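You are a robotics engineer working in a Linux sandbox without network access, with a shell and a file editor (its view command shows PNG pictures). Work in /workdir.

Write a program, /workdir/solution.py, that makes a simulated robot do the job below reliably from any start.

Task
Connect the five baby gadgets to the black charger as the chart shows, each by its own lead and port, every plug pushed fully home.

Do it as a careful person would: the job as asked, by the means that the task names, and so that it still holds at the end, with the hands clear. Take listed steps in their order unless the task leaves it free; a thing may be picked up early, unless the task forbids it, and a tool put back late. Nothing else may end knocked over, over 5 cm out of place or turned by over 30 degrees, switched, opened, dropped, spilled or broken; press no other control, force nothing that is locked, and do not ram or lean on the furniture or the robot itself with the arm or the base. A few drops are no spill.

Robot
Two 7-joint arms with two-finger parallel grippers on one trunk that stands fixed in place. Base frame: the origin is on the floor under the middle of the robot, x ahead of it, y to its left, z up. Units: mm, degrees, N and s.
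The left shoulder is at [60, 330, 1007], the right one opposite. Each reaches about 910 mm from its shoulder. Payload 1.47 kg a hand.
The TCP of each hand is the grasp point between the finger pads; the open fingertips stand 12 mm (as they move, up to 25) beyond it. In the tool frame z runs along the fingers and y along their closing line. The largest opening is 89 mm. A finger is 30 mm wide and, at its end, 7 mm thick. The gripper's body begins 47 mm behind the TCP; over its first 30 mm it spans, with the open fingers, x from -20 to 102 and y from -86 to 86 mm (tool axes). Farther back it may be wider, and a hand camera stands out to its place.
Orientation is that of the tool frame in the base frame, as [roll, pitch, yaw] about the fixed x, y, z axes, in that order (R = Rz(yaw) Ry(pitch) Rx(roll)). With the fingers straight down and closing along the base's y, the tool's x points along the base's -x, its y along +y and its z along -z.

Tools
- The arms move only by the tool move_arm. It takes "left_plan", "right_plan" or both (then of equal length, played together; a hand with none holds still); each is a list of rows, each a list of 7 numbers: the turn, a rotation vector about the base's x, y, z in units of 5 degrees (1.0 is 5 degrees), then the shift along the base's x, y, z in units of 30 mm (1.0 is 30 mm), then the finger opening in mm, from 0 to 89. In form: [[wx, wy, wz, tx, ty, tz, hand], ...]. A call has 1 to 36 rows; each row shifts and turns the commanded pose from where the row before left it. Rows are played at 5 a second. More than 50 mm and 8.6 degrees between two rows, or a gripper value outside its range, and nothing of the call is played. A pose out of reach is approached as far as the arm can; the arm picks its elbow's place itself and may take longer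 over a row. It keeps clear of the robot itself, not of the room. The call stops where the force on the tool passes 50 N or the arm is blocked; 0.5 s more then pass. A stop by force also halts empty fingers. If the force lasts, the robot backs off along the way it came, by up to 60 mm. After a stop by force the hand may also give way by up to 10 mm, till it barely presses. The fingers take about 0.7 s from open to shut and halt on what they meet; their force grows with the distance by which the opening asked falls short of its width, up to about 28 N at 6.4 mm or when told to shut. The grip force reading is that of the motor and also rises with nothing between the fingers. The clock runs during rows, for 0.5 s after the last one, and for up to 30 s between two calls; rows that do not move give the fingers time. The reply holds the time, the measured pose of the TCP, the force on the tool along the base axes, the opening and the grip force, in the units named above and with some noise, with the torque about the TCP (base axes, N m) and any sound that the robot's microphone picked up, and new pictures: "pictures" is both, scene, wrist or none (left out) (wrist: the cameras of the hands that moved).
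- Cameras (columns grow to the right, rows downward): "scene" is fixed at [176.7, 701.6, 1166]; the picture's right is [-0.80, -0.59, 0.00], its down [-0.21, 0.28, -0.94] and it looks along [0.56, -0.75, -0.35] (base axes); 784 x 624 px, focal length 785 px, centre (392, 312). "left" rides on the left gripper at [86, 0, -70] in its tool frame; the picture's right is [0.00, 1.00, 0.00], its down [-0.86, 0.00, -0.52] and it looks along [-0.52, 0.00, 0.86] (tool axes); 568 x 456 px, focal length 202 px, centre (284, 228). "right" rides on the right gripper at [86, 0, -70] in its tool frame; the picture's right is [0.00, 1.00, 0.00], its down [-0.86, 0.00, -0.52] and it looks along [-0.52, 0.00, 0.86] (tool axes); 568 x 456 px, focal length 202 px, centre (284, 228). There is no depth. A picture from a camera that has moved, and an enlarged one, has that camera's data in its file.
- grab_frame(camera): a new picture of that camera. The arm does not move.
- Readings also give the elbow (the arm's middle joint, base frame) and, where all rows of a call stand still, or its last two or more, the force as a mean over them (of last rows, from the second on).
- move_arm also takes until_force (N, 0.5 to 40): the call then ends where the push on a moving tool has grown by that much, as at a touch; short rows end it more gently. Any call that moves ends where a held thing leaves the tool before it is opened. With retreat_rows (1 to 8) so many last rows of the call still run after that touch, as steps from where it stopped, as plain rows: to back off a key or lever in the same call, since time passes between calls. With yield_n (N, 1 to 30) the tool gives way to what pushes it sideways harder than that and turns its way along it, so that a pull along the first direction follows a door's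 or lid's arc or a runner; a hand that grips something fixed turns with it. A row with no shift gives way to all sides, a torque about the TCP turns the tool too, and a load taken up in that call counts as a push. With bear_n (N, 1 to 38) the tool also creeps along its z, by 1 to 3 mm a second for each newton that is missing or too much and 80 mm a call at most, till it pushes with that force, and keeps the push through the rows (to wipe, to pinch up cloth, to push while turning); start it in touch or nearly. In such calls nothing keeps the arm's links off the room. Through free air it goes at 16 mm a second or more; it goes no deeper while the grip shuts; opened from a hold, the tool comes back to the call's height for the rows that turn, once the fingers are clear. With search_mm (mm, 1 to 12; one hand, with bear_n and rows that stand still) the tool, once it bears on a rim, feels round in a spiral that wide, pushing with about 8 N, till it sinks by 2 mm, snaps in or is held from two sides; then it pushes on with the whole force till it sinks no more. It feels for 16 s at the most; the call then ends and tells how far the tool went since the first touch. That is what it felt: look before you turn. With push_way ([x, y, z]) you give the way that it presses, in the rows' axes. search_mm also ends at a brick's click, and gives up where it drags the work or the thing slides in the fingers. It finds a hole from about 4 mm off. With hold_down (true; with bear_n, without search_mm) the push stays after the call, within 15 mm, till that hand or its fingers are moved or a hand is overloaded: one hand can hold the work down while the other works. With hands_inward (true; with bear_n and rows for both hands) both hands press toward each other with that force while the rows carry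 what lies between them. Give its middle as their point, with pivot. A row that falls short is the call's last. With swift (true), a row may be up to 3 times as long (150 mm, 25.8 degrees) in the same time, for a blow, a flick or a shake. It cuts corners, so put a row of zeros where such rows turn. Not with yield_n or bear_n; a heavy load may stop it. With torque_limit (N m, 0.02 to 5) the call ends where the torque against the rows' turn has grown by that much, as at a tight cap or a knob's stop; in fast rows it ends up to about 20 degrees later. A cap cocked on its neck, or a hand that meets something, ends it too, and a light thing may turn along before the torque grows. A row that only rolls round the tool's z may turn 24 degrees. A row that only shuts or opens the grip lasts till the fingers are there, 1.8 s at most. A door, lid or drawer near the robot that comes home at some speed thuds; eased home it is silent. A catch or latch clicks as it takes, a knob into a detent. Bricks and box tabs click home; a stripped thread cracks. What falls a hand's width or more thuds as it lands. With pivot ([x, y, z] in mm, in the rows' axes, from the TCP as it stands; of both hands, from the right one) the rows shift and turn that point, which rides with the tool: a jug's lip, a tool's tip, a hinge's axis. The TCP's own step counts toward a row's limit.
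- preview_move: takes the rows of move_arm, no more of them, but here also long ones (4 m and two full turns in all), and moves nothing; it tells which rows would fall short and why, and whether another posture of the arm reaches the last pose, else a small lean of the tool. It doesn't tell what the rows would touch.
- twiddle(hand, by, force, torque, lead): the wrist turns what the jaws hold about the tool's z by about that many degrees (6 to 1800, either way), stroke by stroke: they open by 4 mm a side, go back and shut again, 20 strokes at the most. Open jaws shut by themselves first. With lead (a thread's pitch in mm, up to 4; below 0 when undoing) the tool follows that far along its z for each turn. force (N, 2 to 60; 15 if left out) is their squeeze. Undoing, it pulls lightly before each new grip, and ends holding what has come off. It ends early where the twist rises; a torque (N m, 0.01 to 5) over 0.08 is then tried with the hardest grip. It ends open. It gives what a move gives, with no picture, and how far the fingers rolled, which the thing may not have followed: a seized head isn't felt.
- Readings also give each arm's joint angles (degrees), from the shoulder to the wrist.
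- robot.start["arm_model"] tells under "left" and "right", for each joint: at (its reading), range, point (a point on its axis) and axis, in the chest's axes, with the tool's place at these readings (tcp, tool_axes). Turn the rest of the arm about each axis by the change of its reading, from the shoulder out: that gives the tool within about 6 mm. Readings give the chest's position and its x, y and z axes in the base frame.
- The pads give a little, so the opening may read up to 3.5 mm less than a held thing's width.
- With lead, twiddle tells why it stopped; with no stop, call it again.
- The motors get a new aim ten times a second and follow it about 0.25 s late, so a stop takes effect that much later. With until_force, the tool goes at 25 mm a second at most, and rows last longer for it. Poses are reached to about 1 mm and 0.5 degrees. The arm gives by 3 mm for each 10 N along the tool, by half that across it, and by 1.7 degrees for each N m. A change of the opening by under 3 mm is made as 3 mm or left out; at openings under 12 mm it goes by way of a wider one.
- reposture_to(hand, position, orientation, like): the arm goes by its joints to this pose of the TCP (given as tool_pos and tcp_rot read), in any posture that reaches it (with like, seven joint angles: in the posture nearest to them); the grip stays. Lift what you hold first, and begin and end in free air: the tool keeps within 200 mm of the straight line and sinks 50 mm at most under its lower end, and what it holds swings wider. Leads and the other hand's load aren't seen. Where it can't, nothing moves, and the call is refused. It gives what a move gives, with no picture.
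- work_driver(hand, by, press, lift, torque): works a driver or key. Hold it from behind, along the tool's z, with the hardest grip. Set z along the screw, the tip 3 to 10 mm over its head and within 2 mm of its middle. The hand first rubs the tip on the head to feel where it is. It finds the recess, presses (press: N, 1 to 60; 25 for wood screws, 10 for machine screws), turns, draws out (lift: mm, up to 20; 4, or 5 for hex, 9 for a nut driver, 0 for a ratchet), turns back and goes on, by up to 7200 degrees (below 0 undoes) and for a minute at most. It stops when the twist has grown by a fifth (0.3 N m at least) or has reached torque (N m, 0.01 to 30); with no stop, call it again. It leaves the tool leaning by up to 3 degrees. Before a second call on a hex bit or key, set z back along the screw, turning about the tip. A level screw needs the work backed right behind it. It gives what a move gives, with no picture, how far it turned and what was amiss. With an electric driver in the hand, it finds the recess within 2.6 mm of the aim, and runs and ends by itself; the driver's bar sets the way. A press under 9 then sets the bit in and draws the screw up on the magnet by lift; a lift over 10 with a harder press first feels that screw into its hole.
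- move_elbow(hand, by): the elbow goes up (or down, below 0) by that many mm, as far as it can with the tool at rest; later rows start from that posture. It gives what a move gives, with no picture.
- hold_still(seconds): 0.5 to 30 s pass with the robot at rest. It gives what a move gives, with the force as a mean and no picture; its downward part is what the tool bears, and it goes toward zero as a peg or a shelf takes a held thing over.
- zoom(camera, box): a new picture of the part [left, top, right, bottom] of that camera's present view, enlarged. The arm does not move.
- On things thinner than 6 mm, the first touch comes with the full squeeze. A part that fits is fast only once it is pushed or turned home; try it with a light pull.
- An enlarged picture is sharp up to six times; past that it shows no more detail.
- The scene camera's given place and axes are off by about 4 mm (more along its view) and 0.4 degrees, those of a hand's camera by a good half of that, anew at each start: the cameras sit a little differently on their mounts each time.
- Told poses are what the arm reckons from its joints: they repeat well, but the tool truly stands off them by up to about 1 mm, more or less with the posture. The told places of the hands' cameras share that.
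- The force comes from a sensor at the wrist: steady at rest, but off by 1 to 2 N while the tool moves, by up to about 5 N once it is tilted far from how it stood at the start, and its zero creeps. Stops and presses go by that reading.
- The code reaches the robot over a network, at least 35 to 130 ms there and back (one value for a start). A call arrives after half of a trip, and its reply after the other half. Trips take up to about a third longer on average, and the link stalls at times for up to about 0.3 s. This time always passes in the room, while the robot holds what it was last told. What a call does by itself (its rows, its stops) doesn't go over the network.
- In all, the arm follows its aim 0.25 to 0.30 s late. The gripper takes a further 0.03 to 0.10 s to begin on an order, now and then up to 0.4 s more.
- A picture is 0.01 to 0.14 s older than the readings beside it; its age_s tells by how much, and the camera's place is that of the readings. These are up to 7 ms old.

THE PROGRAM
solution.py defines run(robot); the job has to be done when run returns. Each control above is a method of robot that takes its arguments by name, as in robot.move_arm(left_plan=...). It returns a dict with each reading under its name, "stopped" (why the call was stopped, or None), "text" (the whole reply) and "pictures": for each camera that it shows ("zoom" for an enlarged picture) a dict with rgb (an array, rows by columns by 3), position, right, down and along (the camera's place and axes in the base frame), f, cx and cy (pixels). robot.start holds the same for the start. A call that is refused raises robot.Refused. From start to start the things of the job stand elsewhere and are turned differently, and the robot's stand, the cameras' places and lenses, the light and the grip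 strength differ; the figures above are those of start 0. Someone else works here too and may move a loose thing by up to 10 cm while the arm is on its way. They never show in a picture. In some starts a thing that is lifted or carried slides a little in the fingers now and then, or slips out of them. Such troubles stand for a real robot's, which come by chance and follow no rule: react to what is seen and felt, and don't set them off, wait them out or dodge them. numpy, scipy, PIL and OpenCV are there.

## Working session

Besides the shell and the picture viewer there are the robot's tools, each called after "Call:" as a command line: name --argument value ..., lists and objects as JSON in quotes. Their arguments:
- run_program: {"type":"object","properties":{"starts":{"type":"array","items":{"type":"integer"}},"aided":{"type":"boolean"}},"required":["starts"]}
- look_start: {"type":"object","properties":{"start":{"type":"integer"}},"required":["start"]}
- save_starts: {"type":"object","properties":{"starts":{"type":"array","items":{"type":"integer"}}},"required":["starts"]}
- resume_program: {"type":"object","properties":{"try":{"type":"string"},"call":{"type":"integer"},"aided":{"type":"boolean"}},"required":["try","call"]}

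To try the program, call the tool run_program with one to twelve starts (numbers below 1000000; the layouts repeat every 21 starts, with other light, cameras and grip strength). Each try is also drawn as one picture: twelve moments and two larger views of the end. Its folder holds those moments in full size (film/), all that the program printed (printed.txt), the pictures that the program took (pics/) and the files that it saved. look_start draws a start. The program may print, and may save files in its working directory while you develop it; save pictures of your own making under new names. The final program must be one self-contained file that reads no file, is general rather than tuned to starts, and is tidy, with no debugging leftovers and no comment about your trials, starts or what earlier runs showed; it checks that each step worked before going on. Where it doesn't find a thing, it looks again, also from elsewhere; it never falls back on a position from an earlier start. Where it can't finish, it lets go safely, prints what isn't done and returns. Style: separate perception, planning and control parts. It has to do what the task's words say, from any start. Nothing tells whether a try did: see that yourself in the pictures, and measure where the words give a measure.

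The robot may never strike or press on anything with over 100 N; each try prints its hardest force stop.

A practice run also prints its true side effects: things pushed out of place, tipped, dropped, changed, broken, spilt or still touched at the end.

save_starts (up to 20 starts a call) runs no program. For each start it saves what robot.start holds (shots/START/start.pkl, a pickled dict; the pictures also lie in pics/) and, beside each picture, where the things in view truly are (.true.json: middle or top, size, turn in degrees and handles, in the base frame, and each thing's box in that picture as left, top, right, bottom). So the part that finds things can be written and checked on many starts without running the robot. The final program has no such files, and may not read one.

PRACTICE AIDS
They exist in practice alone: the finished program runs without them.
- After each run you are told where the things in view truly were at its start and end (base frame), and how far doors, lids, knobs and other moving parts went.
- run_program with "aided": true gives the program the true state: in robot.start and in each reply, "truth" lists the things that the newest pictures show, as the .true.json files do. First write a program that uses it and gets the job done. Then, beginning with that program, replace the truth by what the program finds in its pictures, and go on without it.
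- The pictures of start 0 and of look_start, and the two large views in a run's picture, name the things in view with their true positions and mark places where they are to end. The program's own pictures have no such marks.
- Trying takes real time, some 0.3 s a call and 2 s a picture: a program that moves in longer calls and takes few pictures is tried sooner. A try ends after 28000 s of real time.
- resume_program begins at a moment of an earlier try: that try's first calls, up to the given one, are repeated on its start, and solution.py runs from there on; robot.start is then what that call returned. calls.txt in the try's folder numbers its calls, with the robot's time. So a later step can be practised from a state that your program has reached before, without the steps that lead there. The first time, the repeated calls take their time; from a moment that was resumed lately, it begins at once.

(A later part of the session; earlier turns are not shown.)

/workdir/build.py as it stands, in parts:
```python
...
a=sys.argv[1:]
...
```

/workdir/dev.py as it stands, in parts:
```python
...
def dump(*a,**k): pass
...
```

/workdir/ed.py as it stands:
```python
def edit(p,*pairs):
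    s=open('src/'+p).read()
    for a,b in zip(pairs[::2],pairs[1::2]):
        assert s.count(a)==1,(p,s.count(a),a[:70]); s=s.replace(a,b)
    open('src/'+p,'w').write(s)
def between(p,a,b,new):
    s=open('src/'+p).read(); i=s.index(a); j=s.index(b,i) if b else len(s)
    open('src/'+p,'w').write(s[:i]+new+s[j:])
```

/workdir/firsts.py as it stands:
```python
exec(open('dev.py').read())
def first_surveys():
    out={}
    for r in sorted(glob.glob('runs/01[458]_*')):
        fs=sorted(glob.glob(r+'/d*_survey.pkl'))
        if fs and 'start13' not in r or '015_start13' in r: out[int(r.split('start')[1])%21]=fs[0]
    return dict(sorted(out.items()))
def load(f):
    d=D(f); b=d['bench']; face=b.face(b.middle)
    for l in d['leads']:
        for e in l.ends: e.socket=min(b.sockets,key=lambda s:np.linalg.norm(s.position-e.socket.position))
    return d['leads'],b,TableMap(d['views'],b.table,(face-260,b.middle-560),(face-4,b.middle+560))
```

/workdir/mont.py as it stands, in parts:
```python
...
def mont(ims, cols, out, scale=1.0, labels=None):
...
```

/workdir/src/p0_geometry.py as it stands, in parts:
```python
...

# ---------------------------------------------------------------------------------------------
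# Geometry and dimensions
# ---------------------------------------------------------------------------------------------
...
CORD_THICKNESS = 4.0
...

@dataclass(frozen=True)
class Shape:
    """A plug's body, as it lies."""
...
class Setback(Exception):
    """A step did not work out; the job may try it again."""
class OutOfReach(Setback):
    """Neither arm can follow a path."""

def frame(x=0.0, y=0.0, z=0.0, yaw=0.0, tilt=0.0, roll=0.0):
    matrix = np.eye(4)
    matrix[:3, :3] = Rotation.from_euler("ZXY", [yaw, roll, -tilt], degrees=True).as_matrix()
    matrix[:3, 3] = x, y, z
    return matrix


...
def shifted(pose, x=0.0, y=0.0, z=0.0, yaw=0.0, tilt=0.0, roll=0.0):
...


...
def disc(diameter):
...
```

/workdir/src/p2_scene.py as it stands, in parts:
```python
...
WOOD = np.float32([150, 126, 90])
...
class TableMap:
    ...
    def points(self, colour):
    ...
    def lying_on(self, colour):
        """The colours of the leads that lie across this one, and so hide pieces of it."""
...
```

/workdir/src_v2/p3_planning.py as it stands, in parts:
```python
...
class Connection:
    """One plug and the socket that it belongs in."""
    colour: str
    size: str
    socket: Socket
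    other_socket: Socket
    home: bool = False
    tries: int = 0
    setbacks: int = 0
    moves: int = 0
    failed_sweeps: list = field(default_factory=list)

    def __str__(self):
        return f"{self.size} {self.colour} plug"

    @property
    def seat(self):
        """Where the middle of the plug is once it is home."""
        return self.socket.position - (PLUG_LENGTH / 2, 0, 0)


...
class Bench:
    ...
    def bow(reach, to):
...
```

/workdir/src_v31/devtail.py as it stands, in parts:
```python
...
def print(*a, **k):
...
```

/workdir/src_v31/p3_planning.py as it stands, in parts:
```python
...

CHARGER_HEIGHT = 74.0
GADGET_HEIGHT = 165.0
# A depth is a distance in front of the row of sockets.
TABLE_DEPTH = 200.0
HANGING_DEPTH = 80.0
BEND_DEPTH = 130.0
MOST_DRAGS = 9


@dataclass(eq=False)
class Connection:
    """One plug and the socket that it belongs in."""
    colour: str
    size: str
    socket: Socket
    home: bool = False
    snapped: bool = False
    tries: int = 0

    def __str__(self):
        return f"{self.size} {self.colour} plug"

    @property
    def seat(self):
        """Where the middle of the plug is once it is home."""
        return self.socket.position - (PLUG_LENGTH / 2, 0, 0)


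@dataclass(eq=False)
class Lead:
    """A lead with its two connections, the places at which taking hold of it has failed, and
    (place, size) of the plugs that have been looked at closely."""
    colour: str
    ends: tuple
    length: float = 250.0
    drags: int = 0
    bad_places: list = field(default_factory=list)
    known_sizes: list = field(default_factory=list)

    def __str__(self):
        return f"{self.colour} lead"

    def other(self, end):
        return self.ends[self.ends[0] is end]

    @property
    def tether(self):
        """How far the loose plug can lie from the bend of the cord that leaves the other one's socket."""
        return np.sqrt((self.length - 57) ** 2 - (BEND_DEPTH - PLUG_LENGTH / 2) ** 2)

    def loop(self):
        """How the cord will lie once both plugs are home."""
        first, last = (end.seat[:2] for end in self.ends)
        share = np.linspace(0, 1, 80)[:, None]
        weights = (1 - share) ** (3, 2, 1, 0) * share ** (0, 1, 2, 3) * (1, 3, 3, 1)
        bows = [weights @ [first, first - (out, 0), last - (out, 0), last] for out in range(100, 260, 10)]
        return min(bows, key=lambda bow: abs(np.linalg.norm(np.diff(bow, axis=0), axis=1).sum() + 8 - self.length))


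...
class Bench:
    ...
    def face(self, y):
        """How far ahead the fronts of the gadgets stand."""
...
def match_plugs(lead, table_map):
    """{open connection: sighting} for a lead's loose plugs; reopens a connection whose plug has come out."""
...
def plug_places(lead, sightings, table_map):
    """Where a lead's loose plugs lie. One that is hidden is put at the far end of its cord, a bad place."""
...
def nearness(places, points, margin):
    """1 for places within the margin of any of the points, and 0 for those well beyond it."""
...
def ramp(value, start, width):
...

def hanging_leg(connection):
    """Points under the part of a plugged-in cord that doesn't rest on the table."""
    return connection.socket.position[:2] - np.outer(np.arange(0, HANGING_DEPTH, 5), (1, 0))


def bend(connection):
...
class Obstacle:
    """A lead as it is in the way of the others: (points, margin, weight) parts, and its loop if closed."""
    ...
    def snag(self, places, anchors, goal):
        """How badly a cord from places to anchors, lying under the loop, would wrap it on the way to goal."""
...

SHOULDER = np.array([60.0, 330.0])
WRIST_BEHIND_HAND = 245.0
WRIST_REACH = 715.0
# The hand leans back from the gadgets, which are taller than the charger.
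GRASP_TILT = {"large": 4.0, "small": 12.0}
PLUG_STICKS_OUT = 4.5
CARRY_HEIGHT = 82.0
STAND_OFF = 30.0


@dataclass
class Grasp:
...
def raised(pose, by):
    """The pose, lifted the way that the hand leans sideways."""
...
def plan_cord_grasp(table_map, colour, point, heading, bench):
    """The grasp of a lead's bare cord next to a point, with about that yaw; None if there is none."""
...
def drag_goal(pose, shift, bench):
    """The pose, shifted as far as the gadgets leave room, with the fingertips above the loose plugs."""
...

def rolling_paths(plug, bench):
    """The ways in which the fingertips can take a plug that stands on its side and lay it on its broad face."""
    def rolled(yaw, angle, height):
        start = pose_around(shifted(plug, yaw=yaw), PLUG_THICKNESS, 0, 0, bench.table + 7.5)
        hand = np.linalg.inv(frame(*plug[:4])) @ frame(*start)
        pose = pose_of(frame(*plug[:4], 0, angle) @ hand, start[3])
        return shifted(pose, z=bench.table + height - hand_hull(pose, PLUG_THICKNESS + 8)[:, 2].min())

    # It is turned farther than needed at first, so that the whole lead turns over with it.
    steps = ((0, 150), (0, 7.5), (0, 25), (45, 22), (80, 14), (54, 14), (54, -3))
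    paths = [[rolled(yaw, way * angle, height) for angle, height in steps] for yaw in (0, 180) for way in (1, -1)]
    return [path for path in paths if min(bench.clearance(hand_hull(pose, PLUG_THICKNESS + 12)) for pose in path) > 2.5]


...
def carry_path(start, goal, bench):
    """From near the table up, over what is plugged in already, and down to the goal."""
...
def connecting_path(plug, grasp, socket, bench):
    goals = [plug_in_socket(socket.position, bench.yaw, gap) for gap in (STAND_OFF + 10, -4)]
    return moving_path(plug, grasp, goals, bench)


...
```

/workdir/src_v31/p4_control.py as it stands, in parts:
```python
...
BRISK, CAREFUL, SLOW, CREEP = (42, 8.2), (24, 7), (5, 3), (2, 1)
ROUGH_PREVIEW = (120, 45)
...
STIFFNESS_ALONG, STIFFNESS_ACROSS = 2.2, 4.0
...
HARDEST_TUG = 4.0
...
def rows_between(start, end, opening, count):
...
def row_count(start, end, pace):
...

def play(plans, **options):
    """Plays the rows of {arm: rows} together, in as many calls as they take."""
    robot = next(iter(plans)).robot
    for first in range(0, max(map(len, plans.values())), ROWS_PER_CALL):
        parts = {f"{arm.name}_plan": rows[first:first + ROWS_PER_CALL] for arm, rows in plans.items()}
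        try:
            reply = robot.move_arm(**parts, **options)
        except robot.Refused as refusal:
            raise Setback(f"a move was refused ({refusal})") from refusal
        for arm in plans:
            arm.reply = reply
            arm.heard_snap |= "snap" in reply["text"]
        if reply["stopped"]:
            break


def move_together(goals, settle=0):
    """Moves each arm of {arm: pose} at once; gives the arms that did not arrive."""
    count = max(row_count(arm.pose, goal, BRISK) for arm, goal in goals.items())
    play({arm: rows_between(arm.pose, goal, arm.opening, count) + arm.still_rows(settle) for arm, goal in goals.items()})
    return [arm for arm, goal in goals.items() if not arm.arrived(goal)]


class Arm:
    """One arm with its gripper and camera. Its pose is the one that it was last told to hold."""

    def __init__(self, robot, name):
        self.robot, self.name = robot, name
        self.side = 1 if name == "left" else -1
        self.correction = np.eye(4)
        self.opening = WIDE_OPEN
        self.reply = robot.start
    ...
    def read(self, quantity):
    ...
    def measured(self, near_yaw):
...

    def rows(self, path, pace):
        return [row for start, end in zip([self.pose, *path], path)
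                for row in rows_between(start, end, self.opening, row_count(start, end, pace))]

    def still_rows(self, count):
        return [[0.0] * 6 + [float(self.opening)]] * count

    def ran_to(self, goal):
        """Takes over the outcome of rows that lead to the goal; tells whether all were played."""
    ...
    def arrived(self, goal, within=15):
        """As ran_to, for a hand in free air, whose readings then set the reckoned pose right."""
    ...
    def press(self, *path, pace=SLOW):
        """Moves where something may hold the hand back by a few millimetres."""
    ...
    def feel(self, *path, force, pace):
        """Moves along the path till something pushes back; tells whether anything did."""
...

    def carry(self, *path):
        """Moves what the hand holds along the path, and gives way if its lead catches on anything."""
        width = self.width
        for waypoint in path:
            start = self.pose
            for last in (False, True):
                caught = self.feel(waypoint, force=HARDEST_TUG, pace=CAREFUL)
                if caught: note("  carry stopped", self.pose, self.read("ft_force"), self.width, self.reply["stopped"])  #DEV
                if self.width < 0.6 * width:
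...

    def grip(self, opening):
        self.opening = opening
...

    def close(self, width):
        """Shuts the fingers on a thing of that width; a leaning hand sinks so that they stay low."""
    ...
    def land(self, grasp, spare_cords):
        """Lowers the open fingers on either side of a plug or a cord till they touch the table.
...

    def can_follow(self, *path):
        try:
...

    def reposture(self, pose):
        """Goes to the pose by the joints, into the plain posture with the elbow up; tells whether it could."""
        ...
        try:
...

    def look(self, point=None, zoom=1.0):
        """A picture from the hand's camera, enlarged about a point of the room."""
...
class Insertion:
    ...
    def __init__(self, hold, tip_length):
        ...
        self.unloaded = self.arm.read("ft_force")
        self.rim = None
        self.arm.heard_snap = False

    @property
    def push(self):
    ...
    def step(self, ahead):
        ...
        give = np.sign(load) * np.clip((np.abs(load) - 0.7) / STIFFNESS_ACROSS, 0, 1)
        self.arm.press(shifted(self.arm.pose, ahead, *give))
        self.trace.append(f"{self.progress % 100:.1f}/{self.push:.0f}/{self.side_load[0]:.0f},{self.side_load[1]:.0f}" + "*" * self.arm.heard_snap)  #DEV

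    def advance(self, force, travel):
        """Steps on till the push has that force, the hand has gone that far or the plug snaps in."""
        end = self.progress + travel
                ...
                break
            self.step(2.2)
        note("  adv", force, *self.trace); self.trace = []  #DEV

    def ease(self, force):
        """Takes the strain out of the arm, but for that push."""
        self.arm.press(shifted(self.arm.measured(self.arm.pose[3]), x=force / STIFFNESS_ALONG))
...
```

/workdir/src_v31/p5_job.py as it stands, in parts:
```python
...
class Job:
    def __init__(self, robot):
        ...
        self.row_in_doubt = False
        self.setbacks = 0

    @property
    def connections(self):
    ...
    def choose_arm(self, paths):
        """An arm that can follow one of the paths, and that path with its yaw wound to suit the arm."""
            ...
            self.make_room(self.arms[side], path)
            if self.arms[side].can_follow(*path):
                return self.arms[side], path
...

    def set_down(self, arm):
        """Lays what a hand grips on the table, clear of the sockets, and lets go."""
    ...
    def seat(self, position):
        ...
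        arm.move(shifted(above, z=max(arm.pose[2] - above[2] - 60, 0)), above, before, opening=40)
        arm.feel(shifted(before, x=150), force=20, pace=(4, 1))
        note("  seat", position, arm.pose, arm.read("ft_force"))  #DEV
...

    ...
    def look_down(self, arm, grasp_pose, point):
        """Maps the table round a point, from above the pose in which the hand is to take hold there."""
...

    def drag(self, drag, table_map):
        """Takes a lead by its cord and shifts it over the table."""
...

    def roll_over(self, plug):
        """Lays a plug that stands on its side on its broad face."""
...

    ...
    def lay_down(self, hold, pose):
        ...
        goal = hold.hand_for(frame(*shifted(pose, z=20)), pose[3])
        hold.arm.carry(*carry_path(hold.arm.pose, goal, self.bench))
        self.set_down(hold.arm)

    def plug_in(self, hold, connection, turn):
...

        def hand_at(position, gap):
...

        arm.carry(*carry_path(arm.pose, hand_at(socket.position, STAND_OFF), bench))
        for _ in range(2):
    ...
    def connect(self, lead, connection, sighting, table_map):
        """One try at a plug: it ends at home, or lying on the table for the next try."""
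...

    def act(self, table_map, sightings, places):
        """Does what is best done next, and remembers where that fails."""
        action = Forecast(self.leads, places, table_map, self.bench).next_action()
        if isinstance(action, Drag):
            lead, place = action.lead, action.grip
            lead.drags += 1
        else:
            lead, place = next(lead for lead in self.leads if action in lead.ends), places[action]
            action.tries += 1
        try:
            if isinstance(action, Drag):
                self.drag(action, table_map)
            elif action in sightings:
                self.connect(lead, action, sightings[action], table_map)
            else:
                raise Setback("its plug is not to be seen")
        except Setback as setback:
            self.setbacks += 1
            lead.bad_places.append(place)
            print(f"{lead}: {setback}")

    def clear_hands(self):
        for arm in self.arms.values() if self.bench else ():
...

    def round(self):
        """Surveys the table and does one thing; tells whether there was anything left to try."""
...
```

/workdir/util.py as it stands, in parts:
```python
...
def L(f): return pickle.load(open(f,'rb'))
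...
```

```bash
cd /workdir; cat > e.py <<'E'
from ed import *
edit('p3_planning.py','MOST_DRAGS = 9\n','MOST_MOVES = 9\n','    drags: int = 0\n','    moves: int = 0\n',
'''GRASP_TILT = {"large": 4.0, "small": 12.0}''','''GRASP_TILT = {"large": 7.0, "small": 12.0}''',
'''for gap in (STAND_OFF + 10, -4)]''','''for gap in (STAND_OFF + 10, -PUSH_STRAIN)]''',
'''STAND_OFF = 30.0
''','''STAND_OFF = 30.0
# How far the arm aims beyond the plug's seat in a hard push.
PUSH_STRAIN = 20.0
''',
'''SHOULDER = np.array([60.0, 330.0])
WRIST_BEHIND_HAND = 245.0
WRIST_REACH = 715.0
''','',
'''CHARGER_HEIGHT = 74.0
''','''SHOULDER = np.array([60.0, 330.0])
WRIST_BEHIND_HAND = 245.0
WRIST_REACH = 715.0
CHARGER_HEIGHT = 74.0
''',
'''def rolling_paths(plug, bench):''','''def lifting_paths(poses, lift, bench):
    """The ways of two hands, from the poses in which they hold a lead's cord to just above its new place."""
    paths = []
    for pose, grip, goal in zip(poses, lift.grips, lift.goals):
        end = drag_goal(shifted(pose, yaw=lift.turn), goal - grip, bench)
        paths.append([raised(pose, LIFT_HEIGHT), raised(end, LIFT_HEIGHT - end[2] + pose[2]), end])
    return paths


def rolling_paths(plug, bench):''',
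'''CARRY_HEIGHT = 82.0
''','''CARRY_HEIGHT = 82.0
LIFT_HEIGHT = 75.0
''')
between('p3_planning.py','@dataclass\nclass Drag:','# ---------------------------------------------------------------------------------------------\n# Planning: grasps','''class Layings:
    """Many ways at once of laying a lead down elsewhere: each turns it about a centre and shifts it."""

    def __init__(self, centre, turns, shifts):
        self.turns = turns
        self.rotations = Rotation.from_euler("z", turns[:, None], degrees=True).as_matrix()[:, :2, :2]
        self.offsets = centre + shifts - self.rotations @ centre

    def moved(self, points):
        return np.einsum("nij,...j->...ni", self.rotations, points) + self.offsets

    def origins(self, places):
        return np.einsum("nji,nj->ni", self.rotations, places - self.offsets)


@dataclass
class LaidObstacle(Obstacle):
    """A loose lead as it is in the way after each of the layings."""
    layings: Layings = None

    def crowding(self, places):
        return super().crowding(self.layings.origins(places))


@dataclass
class Drag:
    """Taking a lead by its cord, at grip, and shifting it over the table."""
    lead: Lead
    grip: np.ndarray
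    shift: np.ndarray


@dataclass
class Lift:
    """Taking a lead by its cord with the left and the right hand, at grips, and laying these at goals."""
    lead: Lead
    grips: np.ndarray
    goals: np.ndarray
    turn: float


class Forecast:
    """Finds the order of the leads in which they hook, bury and snag one another least.

    places holds where the plug of each open connection lies. A trouble of 1 is about a failed try.
    """

    def __init__(self, leads, places, table_map, bench):
        self.places, self.table_map, self.bench = places, table_map, bench
        self.open = [lead for lead in leads if any(end in places for end in lead.ends)]
        self.now = {lead: self.as_it_lies(lead) for lead in leads}
        self.closed = {lead: Obstacle([(lead.loop(), 16, 1.0), *((hanging_leg(end), 20, 1.5) for end in lead.ends)],
                                      lead.loop()) for lead in self.open}
        self.crossings = {(upper, lower): 1.0 for lower in self.open for colour in table_map.lying_on(lower.colour)
                          for upper in leads if upper.colour == colour}
        self.troubles = {lead: self.trouble(lead, self.loose_places(lead), self.now, self.crossings)
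                         for lead in self.open}

    def loose_places(self, lead):
        return {end: self.places[end][None] for end in lead.ends if end in self.places}

    def as_it_lies(self, lead):
        home = [end for end in lead.ends if end.home]
        cord = self.table_map.points(lead.colour)
        cord = cord[self.bench.depth(cord) > HANGING_DEPTH - 20] if len(home) == 2 else cord
        parts = [(cord, 14, 1.0) if home else (cord, 11, 0.35),
                 ([self.places[end] for end in lead.ends if end in self.places], 25, 1.0),
                 *((hanging_leg(end), 20, 1.5) for end in home)]
        return Obstacle(parts, lead.loop() if len(home) == 2 else None)

    def cord_points(self, lead, spacing):
        cord = self.table_map.points(lead.colour)
        return cord[np.unique(cord // spacing, axis=0, return_index=True)[1]]

    def remoteness(self, places):
        """The trouble of places at the table's edge or too far aside for the cameras."""
        return (ramp(self.bench.depth(places), TABLE_DEPTH - 15, 15)
                + ramp(np.abs(places[..., 1] - self.bench.middle), 470, 40))

    def awkwardness(self, lead, places):
        """The trouble of taking hold at places, whatever the other leads do."""
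        depth = self.bench.depth(places)
        return (np.minimum(ramp(-depth, -44, 12), 1.5) + ramp(-depth, -64, 150) + self.remoteness(places)
                + sum(0.7 * nearness(places, [bad], 12) for bad in lead.bad_places))

    def entanglement(self, lead, other, crossings):
        """The trouble of moving a lead along the table while it lies under the other one, or on it."""
        return (2.0 * (other in self.open) * crossings.get((other, lead), 0)
                + 0.7 * (not any(end.home for end in lead.ends)) * crossings.get((lead, other), 0))

    def trouble(self, lead, places, now, crossings):
        """For candidate places of a lead's loose plugs: a function that, given the leads that are closed
        before it, tells the trouble of beginning with either end."""
        others = [other for other in now if other is not lead]
        own, by_other = {}, {}
        for first, place in places.items():
            second = lead.other(first)
            picks = [(first, place, places.get(second, bend(second)))]
            own[first] = 0.0
            if second in places:
                offset = places[second] - bend(first)
                distance = np.linalg.norm(offset, axis=1)
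                trailed = bend(first) + offset * np.minimum(lead.tether / distance, 1)[:, None]
                picks.append((second, trailed, bend(first)))
                # A slack cord pushes the loose plug about, and a taut one trails it past the others.
                own[first] = (np.minimum(ramp(lead.tether - distance, 25, 110), 0.7)
                              + ramp(distance, lead.tether, 1000))
            own[first] += sum(self.awkwardness(lead, at) for _, at, _ in picks)
            for other in others:
                loose, closed = (
                    sum(obstacle.crowding(at) + obstacle.snag(at, anchor, end.seat) for end, at, anchor in picks)
                    for obstacle in (now[other], self.closed.get(other, now[other])))
                by_other[first, other] = loose + self.entanglement(lead, other, crossings), closed
        delay = 0.3 * any(end.home for end in lead.ends)
        return lambda before: {first: own[first] + delay * len(before)
                               + sum(by_other[first, other][other in before] for other in others) for first in places}

    def totals(self, troubles):
        """The trouble in all for each order of the open leads."""
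        @cache
        def least(lead, before):
            return reduce(np.minimum, troubles[lead](before).values())

        return {order: sum(least(lead, frozenset(order[:index])) for index, lead in enumerate(order))
                for order in permutations(self.open)}

    def gripping(self, lead, places):
        """The trouble of taking a lead by its cord at places."""
        return (self.awkwardness(lead, places) + ramp(-self.bench.depth(places), -56, 12)
                + sum(2 * obstacle.crowding(places) for other, obstacle in self.now.items() if other is not lead))

    def best_drag(self, lead):
        """The drag of a lead that leaves the least trouble in all, its own included, and that trouble."""
        loose = [end for end in lead.ends if end in self.places]
        cord = self.cord_points(lead, 16)
        to_plug = cKDTree([self.places[end] for end in loose]).query(cord)[0]
        cord = cord[(to_plug > 40) & (to_plug < 190)]
        if len(cord) == 0:
            return None, np.inf
        steps = np.array([(x, y) for x in range(-90, 91, 15) for y in range(-200, 201, 20) if np.hypot(x, y) > 25])
        grips, shifts = np.repeat(cord, len(steps), axis=0), np.tile(steps, (len(cord), 1))
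        goals = grips + shifts
        others = {other: obstacle for other, obstacle in self.now.items() if other is not lead}
        legs = [point for other in self.now for end in other.ends if end.home for point in hanging_leg(end)]
        effort = (0.45 + 0.2 * lead.moves + 0.001 * np.linalg.norm(shifts, axis=1) + self.gripping(lead, grips)
                  + self.awkwardness(lead, goals) + 1.5 * nearness(np.linspace(grips, goals, 8), legs, 20).max(axis=0)
                  + sum(0.5 * obstacle.crowding(goals) + self.entanglement(lead, other, self.crossings)
                        for other, obstacle in others.items()))
        places = {}
        for end in lead.ends:
            if end in loose:
                piece = np.linalg.norm(self.places[end] - grips, axis=1)
                offset = self.places[end] - goals
                distance = np.maximum(np.linalg.norm(offset, axis=1), 1)
                trailed = goals + offset * np.minimum(piece / distance, 1)[:, None]
                # A short piece of cord is stiff enough to push its plug along; a long one may bow.
                pushed = self.places[end] + shifts
                places[end] = np.where(piece[:, None] < 90, pushed, trailed)
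                effort += (piece >= 90) * ramp(piece - distance, 30, 120) + self.remoteness(places[end])
                effort += 0.5 * np.minimum(self.remoteness(pushed), 1)
                effort += 0.5 * sum(obstacle.crowding(places[end]) for obstacle in others.values())
            elif end.home:
                piece = lead.length - np.linalg.norm(self.places[loose[0]] - grips, axis=1)
                effort += ramp(np.linalg.norm(goals - end.seat[:2], axis=1) - piece, -70, 15)
        crossings = {pair: 1.0 for pair in self.crossings if lead not in pair}
        troubles = {**self.troubles, lead: self.trouble(lead, places, self.now, crossings)}
        totals = effort + reduce(np.minimum, self.totals(troubles).values())
        best = totals.argmin()
        return Drag(lead, grips[best], shifts[best]), totals[best]

    def lifting_grips(self, lead):
        """Where the left and the right hand best take a lead, each next to a plug, and the trouble of that."""
        cord = self.cord_points(lead, 6)
        plugs = sorted((self.places[end] for end in lead.ends), key=lambda place: -place[1])
        grips, effort = [], 0.0
        for side, plug, other in zip((1, -1), plugs, plugs[::-1]):
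            overhang = np.linalg.norm(cord - plug, axis=1)
            costs = (self.gripping(lead, cord) + overreach(side, cord) + ramp(overhang, 50, 300) + ramp(overhang, 100, 30)
                     + ramp(-overhang, -44, 3) + ramp(-np.linalg.norm(cord - other, axis=1), -44, 3))
            grips.append(cord[costs.argmin()])
            effort += costs.min()
        return np.array(grips), effort + ramp(grips[1][1] - grips[0][1], -LEAST_HAND_GAP, 10)

    def best_lift(self, lead):
        """As best_drag, for lifting a lead that is loose at both ends and has nothing on it."""
        if not all(end in self.places for end in lead.ends) or any(lower is lead for _, lower in self.crossings):
            return None, np.inf
        grips, effort = self.lifting_grips(lead)
        centre, (run, rise) = grips.mean(axis=0), grips[0] - grips[1]
        x, y, turns = (part.ravel() for part in np.meshgrid(
            self.bench.face(centre[1]) - np.arange(70, TABLE_DEPTH - 10, 8), np.arange(-300, 301, 20),
            np.degrees(np.arctan2(run, rise)) + np.array([0, 5, -5, 10, -10, 18, -18])))
        layings = Layings(centre, turns, np.column_stack([x - centre[0], y]))
        goals, cords = layings.moved(grips), layings.moved(self.cord_points(lead, 12))
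        others = [other for other in self.now if other is not lead]
        effort += 0.35 + 0.2 * lead.moves + 0.0003 * np.abs(y) + self.remoteness(cords).max(axis=0)
        for side, goal in zip((1, -1), goals):
            effort += overreach(side, goal) + ramp(-self.bench.depth(goal), -72, 12)
            effort += sum(0.5 * self.now[other].crowding(goal) for other in others)
        crossings = {pair: 1.0 for pair in self.crossings if lead not in pair}
        for other in others:
            crossings[lead, other] = nearness(cords, self.table_map.points(other.colour), 6).max(axis=0)
            effort += 0.3 * crossings[lead, other]
        now = {**self.now, lead: LaidObstacle(self.now[lead].parts, layings=layings)}
        troubles = {other: self.trouble(other, self.loose_places(other), now, crossings) for other in self.open}
        troubles[lead] = self.trouble(lead, {end: layings.moved(self.places[end]) for end in lead.ends}, now, crossings)
        totals = effort + reduce(np.minimum, self.totals(troubles).values())
        best = totals.argmin()
        return Lift(lead, grips, goals[:, best], turns[best]), totals[best]

    def next_action(self):
        """The connection to make next, or a drag or lift that is better done first."""
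        totals = self.totals(self.troubles)
        order = min(totals, key=totals.get)
        note("order", totals[order], *[f"{lead.colour[0]}:" + "/".join(f"{e.size[0]}{v[0]:.1f}" for e, v in self.troubles[lead](order[:i]).items()) for i, lead in enumerate(order)], *[u.colour[0] + ">" + l.colour[0] for u, l in self.crossings])  #DEV
        first = self.troubles[order[0]](())
        options = [(min(first, key=first.get), totals[order][0])]
        options += [best(lead) for lead in self.open if lead.moves < MOST_MOVES for best in (self.best_lift, self.best_drag)]
        note("  options", *[f"{type(a).__name__[0]}{a.lead.colour[0]}{v:.2f}" for a, v in options[1:] if v < options[0][1] + 0.3])  #DEV
        return min(options, key=lambda option: option[1])[0]


''')
edit('p3_planning.py','''def hanging_leg(connection):''','''def overreach(side, places):
    """The trouble of places that are far from an arm's shoulder."""
    return ramp(np.linalg.norm(places - SHOULDER * [1, side], axis=-1), WRIST_REACH - 40, 15)


def hanging_leg(connection):''','MOST_MOVES = 9\n','LEAST_HAND_GAP = 180.0\nMOST_MOVES = 9\n')

between('p4_control.py','def play(plans','def play(plans','''def rows_in_step(paths, pace):
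    """{arm: rows} that take the arms of {arm: path} through their poses together."""
    plans = {arm: [] for arm in paths}
    for legs in zip(*(zip([arm.pose, *path], path) for arm, path in paths.items())):
        count = max(row_count(start, end, pace) for start, end in legs)
        for arm, (start, end) in zip(paths, legs):
            plans[arm] += rows_between(start, end, arm.opening, count)
    return plans


''')
between('p4_control.py','def move_together(','class Arm:','''def can_follow(paths):
    """Whether the arms of {arm: path} reach all of their poses."""
    robot = next(iter(paths)).robot
    plans = {f"{arm.name}_plan": rows for arm, rows in rows_in_step(paths, ROUGH_PREVIEW).items()}
    try:
        text = robot.preview_move(**plans)["text"]
    except robot.Refused as refusal:
        note("  preview refused", refusal)  #DEV
        return False
    if "fall short" in text: note("  preview", text[:260])  #DEV
    return "fall short" not in text


def move_together(goals, settle=0):
    """Moves each arm of {arm: pose} at once; gives the arms that did not arrive."""
    plans = rows_in_step({arm: [goal] for arm, goal in goals.items()}, BRISK)
    play({arm: rows + arm.still_rows(settle) for arm, rows in plans.items()})
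    return [arm for arm, goal in goals.items() if not arm.arrived(goal)]


def carry(paths):
    """Moves what the hands of {arm: path} hold, and gives way if its lead catches on anything."""
    widths = {arm: arm.width for arm in paths}
    for poses in zip(*paths.values()):
        goals, starts = dict(zip(paths, poses)), {arm: arm.pose for arm in paths}
        for last in (False, True):
            play(rows_in_step({arm: [goal] for arm, goal in goals.items()}, CAREFUL), until_force=HARDEST_TUG)
            caught = [arm for arm, goal in goals.items() if not arm.ran_to(goal)]
            for arm in caught: note("  carry stopped", arm.pose, arm.read("ft_force"), arm.width, arm.reply["stopped"])  #DEV
            if any(arm.width < 0.6 * width for arm, width in widths.items()):
                raise Setback("it slipped out of the fingers")
            if not caught:
                break
            if last:
                for arm, start in starts.items():
                    back = start - arm.pose
                    arm.press(arm.pose + back * min(30 / max(np.linalg.norm(back[:3]), 1), 1))
                raise Caught("its lead caught on something")


''')
between('p4_control.py','    def rows(self, path, pace):','    def still_rows','''    def rows(self, path, pace):
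        return rows_in_step({self: path}, pace)[self]

''')
between('p4_control.py','    def carry(self, *path):','    def grip(self','')
between('p4_control.py','    def can_follow(self','    def reposture(','')
edit('p4_control.py','''        self.arm.press(shifted(self.arm.pose, ahead, *give))
''','''        self.arm.press(shifted(self.arm.pose, ahead, *give))
        self.stretched = "out of reach" in self.arm.reply["text"]
        if self.stretched:
            self.arm.pose = shifted(self.arm.measured(self.arm.pose[3]), x=self.push / STIFFNESS_ALONG)
''','''        self.rim = None
''','''        self.rim = None
        self.stretched = False
''','''            self.step(2.2)
''','''            self.step(2.2)
            if self.stretched:
                note("  stretched")  #DEV
                break
''')
edit('p0_geometry.py','''def frame(x=0.0''','''class Caught(Setback):
    """A lead has caught on something, which it may have moved."""


def frame(x=0.0''')
edit('p5_job.py','if self.arms[side].can_follow(*path):','if can_follow({self.arms[side]: path}):',
'''        arm.feel(shifted(before, x=150), force=20, pace=(4, 1))''','''        arm.feel(shifted(before, x=150), force=16, pace=(3, 1))''',
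'hold.arm.carry(*carry_path(hold.arm.pose, goal, self.bench))','carry({hold.arm: carry_path(hold.arm.pose, goal, self.bench)})',
'arm.carry(*carry_path(arm.pose, hand_at(socket.position, STAND_OFF), bench))','carry({arm: carry_path(arm.pose, hand_at(socket.position, STAND_OFF), bench)})')
between('p5_job.py','    def drag(self','    def roll_over(','''    def take_cord(self, arm, colour, grip, pose):
        """Looks at a lead's cord next to a point, from above about that pose of the hand, and grips it."""
        near = self.look_down(arm, pose, np.append(grip, self.bench.table))
        grasp = plan_cord_grasp(near, colour, grip, pose[3], self.bench)
        if grasp is None:
            dump("lost", views=near.views, plug=grip, colour=colour, bench=self.bench)  #DEV
            raise Setback("there is no bare cord to take")
        arm.land(grasp, spare_cords=False)
        arm.close(CORD_THICKNESS)
        note("  cord", arm.width)  #DEV
        if not 0.5 < arm.width < CORD_THICKNESS + 2:
            arm.grip(grasp.opening)
            raise Setback("the fingers are not closed on the cord alone")

    def drag(self, drag, table_map):
        """Takes a lead by its cord and shifts it over the table."""
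        bench, colour = self.bench, drag.lead.colour
        self.attempted = drag.grip
        grasps = [plan_cord_grasp(table_map, colour, drag.grip, heading, bench) for heading in (0, 180)]
        arm, (_, pose, _) = self.choose_arm([[raised(grasp.pose, 170), grasp.pose, drag_goal(grasp.pose, drag.shift, bench)]
                                             for grasp in grasps if grasp])
        note("pick", "Drag", colour, arm.name, drag.grip, drag.shift, pose)  #DEV
        self.take_cord(arm, colour, drag.grip, pose)
        carry({arm: [drag_goal(arm.pose, (0, 0), bench), drag_goal(arm.pose, drag.shift, bench)]})
        self.set_down(arm)

    def lift(self, lift, table_map):
        """Takes a lead by its cord with both hands, their cameras turned outward, and lays it down elsewhere."""
        bench, colour, arms = self.bench, lift.lead.colour, list(self.arms.values())
        note("pick", "Hoist", colour, "both", lift.grips.ravel(), lift.goals.ravel(), lift.turn)  #DEV
        poses = []
        for arm, self.attempted in zip(arms, lift.grips):
            grasp = plan_cord_grasp(table_map, colour, self.attempted, 270 * arm.side, bench)
            if grasp is None:
                raise Setback("there is no bare cord to take")
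            poses.append(grasp.pose)
        if not can_follow({arm: [raised(pose, 170), pose, *path]
                           for arm, pose, path in zip(arms, poses, lifting_paths(poses, lift, bench))}):
            raise OutOfReach("the hands can't lift it together")
        if move_together({arm: raised(pose, 170) for arm, pose in zip(arms, poses)}):
            raise Setback("the hands did not get above it")
        for arm, self.attempted, pose in zip(arms, lift.grips, poses):
            self.take_cord(arm, colour, self.attempted, pose)
        carry(dict(zip(arms, lifting_paths([arm.pose for arm in arms], lift, bench))))
        dump("lifted", views=[arm.look() for arm in arms])  #DEV
        for arm in arms:
            self.set_down(arm)

''')
between('p5_job.py','    def act(self','    def clear_hands','''    def act(self, table_map, sightings, places):
        """Does what is best done next, and remembers where that fails."""
        action = Forecast(self.leads, places, table_map, self.bench).next_action()
        lead = next(lead for lead in self.leads if action in lead.ends) if isinstance(action, Connection) else action.lead
        try:
            if isinstance(action, Connection):
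                action.tries += 1
                self.attempted = places[action]
                if action not in sightings:
                    raise Setback("its plug is not to be seen")
                self.connect(lead, action, sightings[action], table_map)
            else:
                lead.moves += 1
                (self.lift if isinstance(action, Lift) else self.drag)(action, table_map)
        except Setback as setback:
            self.setbacks += 1
            self.row_in_doubt |= isinstance(setback, Caught)
            lead.bad_places.append(self.attempted)
            print(f"{lead}: {setback}")

''')
edit('p5_job.py','''        self.setbacks = 0
''','''        self.setbacks = 0
        self.attempted = None
''','''            self.setbacks += 1
            self.row_in_doubt |=''','''            self.setbacks += 1
            self.row_in_doubt |=''')
edit('p3_planning.py','@dataclass\nclass Drag:','@dataclass(eq=False)\nclass Drag:','@dataclass\nclass Lift:','@dataclass(eq=False)\nclass Lift:')
E
python e.py; python build.py; cat dev.py | head -30; cat > t_plan2.py <<'E'
exec(open('firsts.py').read())
import time,copy
def note(*a): print('   ',*[round(x,2) if isinstance(x,float) else x for x in a])
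np.set_printoptions(precision=0,suppress=True)
F=first_surveys(); ims=[];lb=[]
for k in (eval(sys.argv[1]) if len(sys.argv)>1 else F):
    leads,b,m=load(F[k]); print(k)
    for l in leads: l.moves=0
    s={e:x for l in leads for e,x in match_plugs(l,m).items()}
    pl={e:p for l in leads for e,p in plug_places(l,s,m).items()}
    for it in range(6):
        t=time.time(); a=Forecast(leads,pl,m,b).next_action()
        if not isinstance(a,Lift):
            print('   ->',a if isinstance(a,Connection) else ('drag',a.lead.colour,a.grip,a.shift),round(time.time()-t,1)); break
        print('   lift',a.lead.colour,a.grips.ravel(),a.goals.ravel(),round(a.turn))
        c=a.lead.colour; a.lead.moves+=1
        ce=a.grips.mean(0); L=Layings(ce,np.array([a.turn]),(a.goals.mean(0)-ce)[None])
        M=np.c_[L.rotations[0],L.offsets[0]+L.rotations[0]@m.origin-m.origin][::-1][:,[1,0,2]]
        old=m.masks[c]; new=cv2.warpAffine(old.astype(np.uint8),M,old.shape[::-1],flags=cv2.INTER_NEAREST)>0
        col=cv2.warpAffine(m.rgb,M,old.shape[::-1]); gone=cv2.dilate(old.astype(np.uint8),disc(5))>0
        m.rgb[gone]=WOOD*0.9; m.rgb[new]=col[new]
        for o in m.masks:
            m.masks[o]=(m.masks[o]|((cv2.morphologyEx(m.masks[o].astype(np.uint8),cv2.MORPH_CLOSE,np.ones((1,1),np.uint8)))>0))&~new
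        m.masks[c]=new
        for e in a.lead.ends: pl[e]=L.moved(pl[e])[0]
    im=np.ascontiguousarray(np.clip(m.rgb[:, :, ::-1],0,255).astype(np.uint8))
    for l in leads:
        col={'yellow':(0,255,255),'red':(0,0,255),'green':(0,255,0),'blue':(255,0,0),'purple':(255,0,255)}[l.colour]
        cv2.polylines(im,[(l.loop()-m.origin)[:,::-1].astype(np.int32)],False,col,1)
    ims.append(im[::-1,::-1][:215].copy()); lb.append(str(k))
mont(ims,1 if len(ims)<8 else 2,'v/a.png',1.0 if len(ims)<8 else 0.7,lb)
E
python t_plan2.py "(5,13,16,18,8,14)"
```

```text
2217 lines
from util import L,glob,bgr,mont
import json,time,pickle
import sys
for _f in sorted(glob.glob('src/p[0-9]*.py')): exec(compile(open(_f).read(),_f,'exec'))
np.set_printoptions(suppress=True,linewidth=170,precision=2)
def truth(s):
    T={}
    for f in glob.glob(f'shots/{s%21}/pics/*.true.json'):
        for t in json.load(open(f))['things']: T[t['name']]=t
    return T
PAL=dict(red=(0,0,255),yellow=(0,255,255),green=(0,255,0),blue=(255,80,0),purple=(255,0,255))
def drawmap(m,k=1):
    a=np.ascontiguousarray(m.rgb[...,::-1].astype(np.uint8)); b=np.zeros_like(a)
    for c in PAL: b[m.masks[c]]=PAL[c]
    b=cv2.resize(b,None,fx=k,fy=k,interpolation=0); a=cv2.resize(a,None,fx=k,fy=k)
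    for c in PAL:
        for s in m.plugs(c):
            u=(s.pose[:2]-m.origin)[::-1]*k; d=np.array([np.sin(np.radians(s.pose[3])),np.cos(np.radians(s.pose[3]))])*25*k
            cv2.arrowedLine(b,tuple(u.astype(int)),tuple((u+d).astype(int)),(255,255,255),1)
    return a[::-1,::-1].copy(),b[::-1,::-1].copy()
def note(*a): pass
def dump(*a,**k): pass
def _un(o):
    if isinstance(o,list): return [_un(x) for x in o]
    if isinstance(o,dict):
        d={k:_un(v) for k,v in o.items() if k!='_c'}
        if o.get('_c')=='View': d['rgb']=cv2.imdecode(d['rgb'],1)
        if '_c' in o:
            x=object.__new__(globals()[o['_c']]); vars(x).update(d); return x
        return d
5
    order [9.] y:l4.4/s4.1 b:l1.7/s1.1 r:l1.2/s0.8 g:l4.6/s3.2 p:l0.2/s0.1 b>y g>y b>g
      options Lb6.51 Dr9.47 Lp9.49
   lift blue [613. 319. 582. -11.] [508. 420. 508.  88.] 5
    order [4.] y:l2.4/s2.1 r:l1.2/s0.8 g:l3.4/s1.2 p:l0.3/s0.7 b:l0.0/s0.0 g>y
      options Lg2.55 Dr4.57
   lift green [595. 218. 586. -78.] [ 569.   17.  543. -278.] -3
    order [1.] y:l0.4/s0.1 r:l0.5/s0.8 p:l0.3/s0.8 g:l0.1/s0.6 b:l0.0/s0.0
      options Dr1.23
   -> small yellow plug 5.8Traceback (most recent call last):
  File "/workdir/t_plan2.py", line 7, in <module>
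    leads,b,m=load(F[k]); print(k)
              ~~~~^^^^^^
  File "<string>", line 9, in load
  File "<string>", line 34, in D
TypeError: 'Layings' object is not callable
```

```bash
cd /workdir; sed -i 's/ L=Layings/ LL=Layings/; s/\bL\.rotations/LL.rotations/g; s/\bL\.offsets/LL.offsets/; s/\bL\.moved/LL.moved/' t_plan2.py; python t_plan2.py "(5,13,16,18,8,14)" 2>&1 | tail -n +11
```

```text
13
    order [10.] b:l4.8/s4.5 r:l0.5/s0.8 g:l1.9/s3.1 y:l2.9/s3.2 p:l0.2/s0.1 g>y y>b g>b
      options Lg4.99 Dr9.56
   lift green [ 607.   90.  561. -240.] [ 556.   12.  556. -321.] 8
    order [3.] y:l1.0/s1.0 b:l1.9/s1.3 r:l0.3/s0.8 g:l0.1/s0.2 p:l0.2/s0.1 y>b
      options Dy2.97
   -> small yellow plug 4.9
16
    order [4.] y:l0.3/s0.4 b:l2.7/s2.1 r:l1.4/s1.0 g:l2.9/s0.6 p:l0.0/s0.0 g>b
      options Dr4.11
   -> large yellow plug 4.7
18
    order [7.] y:l0.5/s1.3 b:l1.4/s0.9 r:l2.2/s2.8 g:l3.7/s2.9 p:l0.3/s0.1 b>g g>r
      options Lb4.87 Db6.59 Lp6.89
   lift blue [ 613.  206.  582. -120.] [524. 367. 524.  40.] 5
    order [4.] r:l2.2/s2.8 g:l0.2/s0.1 y:l0.4/s1.2 b:l1.1/s1.1 p:l0.3/s0.1 g>r b>p
      options Lg2.97
   lift green [ 576.  114.  604. -210.] [ 603.  214.  574. -110.] -10
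    order [2.] r:l0.2/s0.8 g:l0.7/s0.2 y:l0.4/s1.2 b:l1.1/s1.1 p:l0.3/s0.1 b>p
      options
   -> large red plug 5.0
8
    order [5.] y:l0.3/s0.3 b:l2.0/s1.1 r:l0.7/s0.9 g:l2.9/s3.2 p:l0.6/s0.1 b>g
      options Dy5.34 Lb4.01 Db5.29 Lp5.32
   lift blue [581. 193. 577. -84.] [610. 391. 561. 118.] -9
    order [3.] y:l0.3/s0.3 r:l0.7/s0.9 g:l1.7/s1.5 b:l0.2/s0.4 p:l0.6/s0.1
      options Dy2.19 Lg3.11 Dg2.24 Lp3.16
   -> ('drag', 'yellow', array([623., 208.]), array([-90,  80])) 5.6
14
    order [2.] y:l0.1/s0.4 b:l1.1/s0.4 r:l0.3/s1.7 g:l3.5/s0.9 p:l0.1/s0.1
      options Db2.03 Dg1.70 Lp1.87
   -> ('drag', 'green', array([ 583., -112.]), array([   0, -140])) 6.2
```

View /workdir/v/a.png

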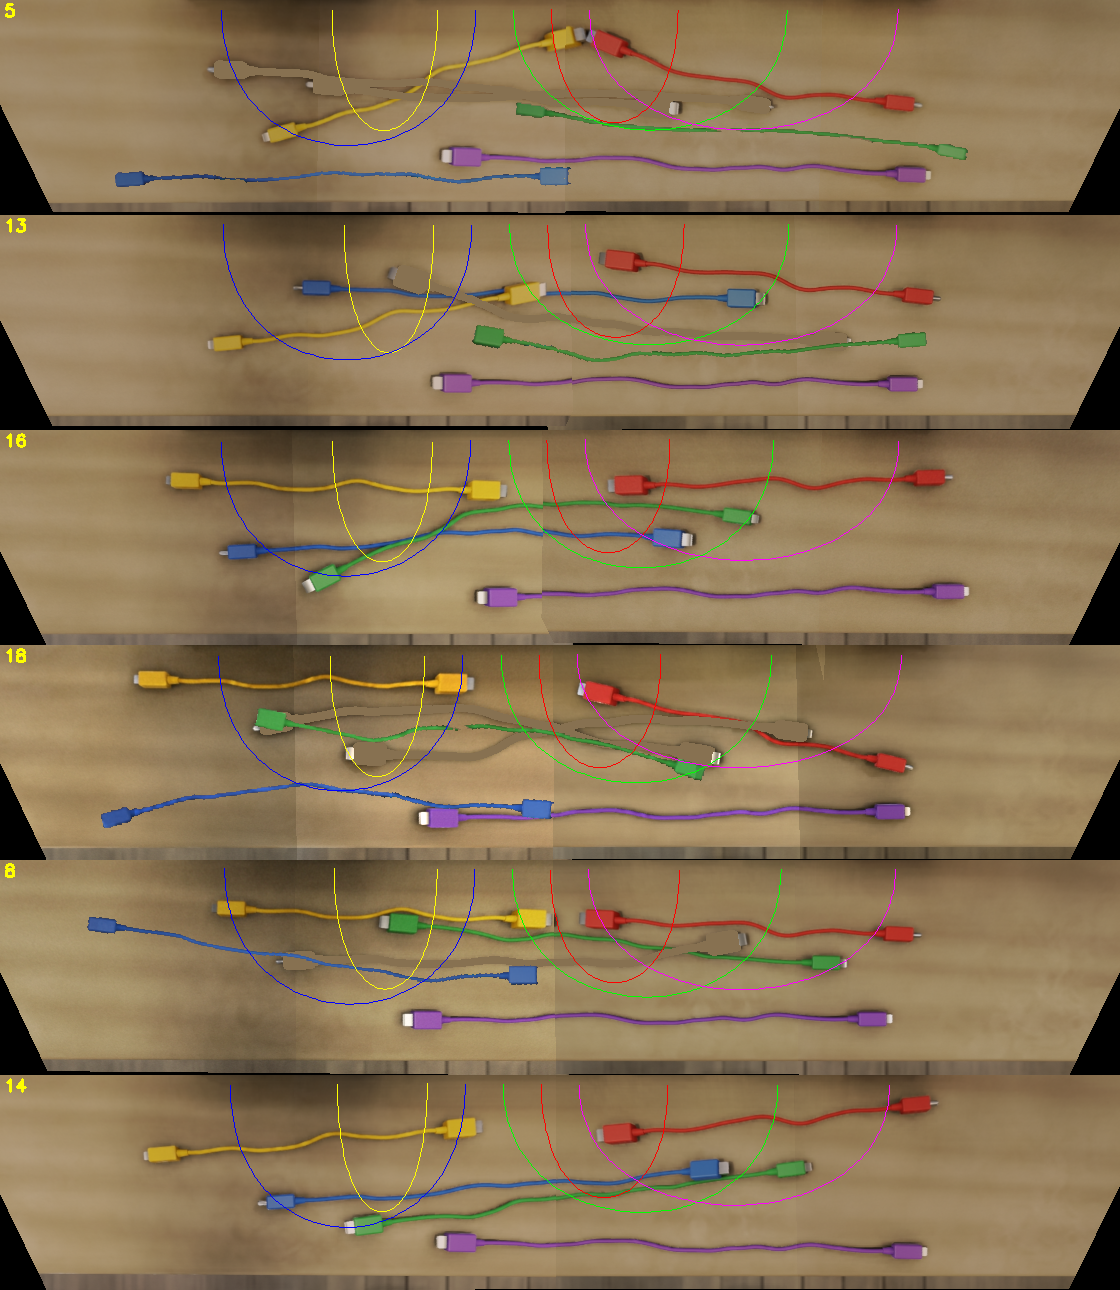

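```bash
cd /workdir; cat > t.py <<'E'
exec(open('firsts.py').read())
np.set_printoptions(precision=1,suppress=True)
F=first_surveys()
for k in (16,14):
    leads,b,m=load(F[k]); print(k)
    for l in leads: l.moves=0
    s={e:x for l in leads for e,x in match_plugs(l,m).items()}
    pl={e:p for l in leads for e,p in plug_places(l,s,m).items()}
    f=Forecast(leads,pl,m,b)
    print(min(f.totals(f.troubles).values()))
    for l in leads:
        a,v=f.best_lift(l); print(l.colour,f.lifting_grips(l)[0].ravel(),round(f.lifting_grips(l)[1],2),a and a.goals.ravel(),round(v,2))
E
python t.py
```

```text
16
[4.]
yellow [630.1 300.6 623.1 100.6] 2.32 [506.4 360.7 506.4 160.5] 7.39
blue [565.1 240.6 580.1 -77.4] 0.33 None inf
green [ 558.1  168.6  606.1 -155.4] 1.5 [ 523.8  190.4  523.8 -137.2] 4.36
red [ 629.1 -143.4  633.1 -317.4] 5.48 [ 547.6   16.6  547.6 -157.4] 10.33
purple [ 520.1  -11.4  522.1 -365.4] 0.0 [ 515.9  -11.4  515.9 -365.4] 4.33
14
[1.8]
yellow [607.7 418.7 624.7 220.7] 7.58 [611.8 259.1 611.8  60.3] 11.07
blue [559.7 306.7 583.7 -21.3] 0.72 [551.8 384.6 608.9  60.8] 3.56
green [ 539.7  218.7  582.7 -112.3] 0.38 [ 547.5   40.1  547.5 -293.7] 2.1
red [ 628.7  -35.3  637.7 -180.3] 4.24 [ 547.1 -135.2  547.1 -280.4] 6.83
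purple [ 515.7  126.7  508.7 -227.3] 0.01 [ 515.    66.7  515.  -287.3] 1.87
```

```bash
cd /workdir; cat > e.py <<'E'
from ed import *
between('p3_planning.py','    def gripping(self','    def best_drag(','''    def gripping(self, lead, places):
        """The trouble of taking a lead by its cord at places."""
        others = [other for other in self.now if other is not lead]
        room = cKDTree(np.concatenate([self.table_map.points(other.colour) for other in others])).query(places)[0]
        return (self.awkwardness(lead, places) + ramp(-self.bench.depth(places), -56, 12)
                + np.minimum(ramp(-room, -18, 5), 2.5)
                + sum(2 * self.now[other].crowding(places) for other in others if other.is_tied))

''')
edit('p3_planning.py','''    @property
    def tether(self):''','''    @property
    def is_tied(self):
        return any(end.home for end in self.ends)

    @property
    def tether(self):''','0.7 * (not any(end.home for end in lead.ends)) *','0.7 * (not lead.is_tied) *','delay = 0.3 * any(end.home for end in lead.ends)','delay = 0.3 * lead.is_tied',
'effort += 0.3 * crossings[lead, other]','effort += 0.8 * crossings[lead, other]',
'''effort += 0.35 + 0.2 * lead.moves + 0.0003 * np.abs(y) + self.remoteness(cords).max(axis=0)''','''effort += 0.3 + 0.2 * lead.moves + 0.0003 * np.abs(y) + self.remoteness(cords - (10, 0)).max(axis=0)''',
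'effort = (0.45 + 0.2 * lead.moves + 0.001','effort = (0.55 + 0.2 * lead.moves + 0.001')
E
python e.py; python t_plan2.py "(5,13,16,18,8,14,1)" 2>&1 | cut -c1-150
```

```text
5
    order [9.] y:l4.4/s4.1 b:l1.7/s1.1 r:l1.2/s0.8 g:l4.6/s3.2 p:l0.2/s0.1 b>y g>y b>g
      options Lb8.24 Lp9.45
   lift blue [612. 319. 581.  18.] [ 561.   19.  535. -282.] 1
    order [5.] y:l2.4/s2.1 r:l1.4/s0.8 g:l3.4/s1.2 b:l3.2/s1.1 p:l0.2/s0.1 g>y
      options Lg4.85 Dg5.27 Dr5.53
   lift green [ 589.  157.  585. -113.] [ 516.   77.  516. -193.] 1
    order [2.] y:l0.4/s0.1 b:l0.7/s0.6 r:l0.2/s0.8 g:l1.3/s2.1 p:l0.2/s0.1 g>p
      options
   -> small yellow plug 5.1
13
    order [10.] b:l4.8/s4.5 r:l0.5/s0.8 g:l1.9/s3.1 y:l2.9/s3.2 p:l0.2/s0.1 g>y g>b y>b
      options Db10.13 Lg5.02 Dr9.45
   lift green [ 580.   18.  561. -240.] [ 545. -102.  568. -360.] 9
    order [3.] y:l1.2/s1.2 b:l1.9/s1.3 r:l0.3/s0.8 g:l0.1/s0.5 p:l0.2/s0.1 y>b
      options Dy3.17
   -> small yellow plug 5.1
16
    order [4.] y:l0.3/s0.4 b:l2.7/s2.1 r:l1.4/s1.0 g:l2.9/s0.6 p:l0.0/s0.0 g>b
      options Dr4.07
   -> large yellow plug 5.0
18
    order [7.] y:l0.5/s1.3 b:l1.4/s0.9 r:l2.2/s2.8 g:l3.7/s2.9 p:l0.3/s0.1 b>g g>r
      options Lb5.48 Db6.65 Lp6.87
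   lift blue [ 613.  206.  582. -120.] [540. 387. 540.  60.] 5
    order [3.] r:l2.2/s2.8 g:l0.4/s0.1 y:l0.4/s1.2 b:l0.1/s0.3 p:l0.3/s0.1 g>r
      options
   -> large red plug 5.1
8
    order [5.] y:l0.3/s0.3 b:l2.0/s1.1 r:l0.7/s0.9 g:l2.9/s3.2 p:l0.6/s0.1 b>g
      options Lb3.57 Lp5.27
   lift blue [581. 193. 578. -90.] [610. 391. 561. 112.] -9
    order [3.] y:l0.3/s0.3 r:l0.7/s0.9 g:l1.7/s1.5 b:l0.2/s0.4 p:l0.6/s0.1
      options Dy2.24 Lg2.76 Dg2.30 Lp3.09
   -> ('drag', 'yellow', array([623., 208.]), array([-90,  80])) 5.4
14
    order [2.] y:l0.1/s0.4 b:l1.1/s0.4 r:l0.3/s1.7 g:l3.5/s0.9 p:l0.1/s0.1
      options Lg1.82 Dg1.68 Lp1.82
   -> ('drag', 'green', array([ 583., -112.]), array([   0, -140])) 6.3
1
    order [7.] r:l2.0/s1.1 y:l0.1/s0.2 g:l3.5/s2.2 b:l3.9/s4.6 p:l0.1/s0.1 r>b g>b
      options Dy6.90 Lg5.60 Dg6.59
   lift green [ 633.  211.  597. -119.] [560. 332. 560.  -0.] 6
    order [3.] y:l0.1/s0.2 b:l2.7/s2.2 r:l0.1/s0.4 p:l0.3/s0.2 g:l0.7/s0.2 r>b
      options
   -> large yellow plug 5.0
```

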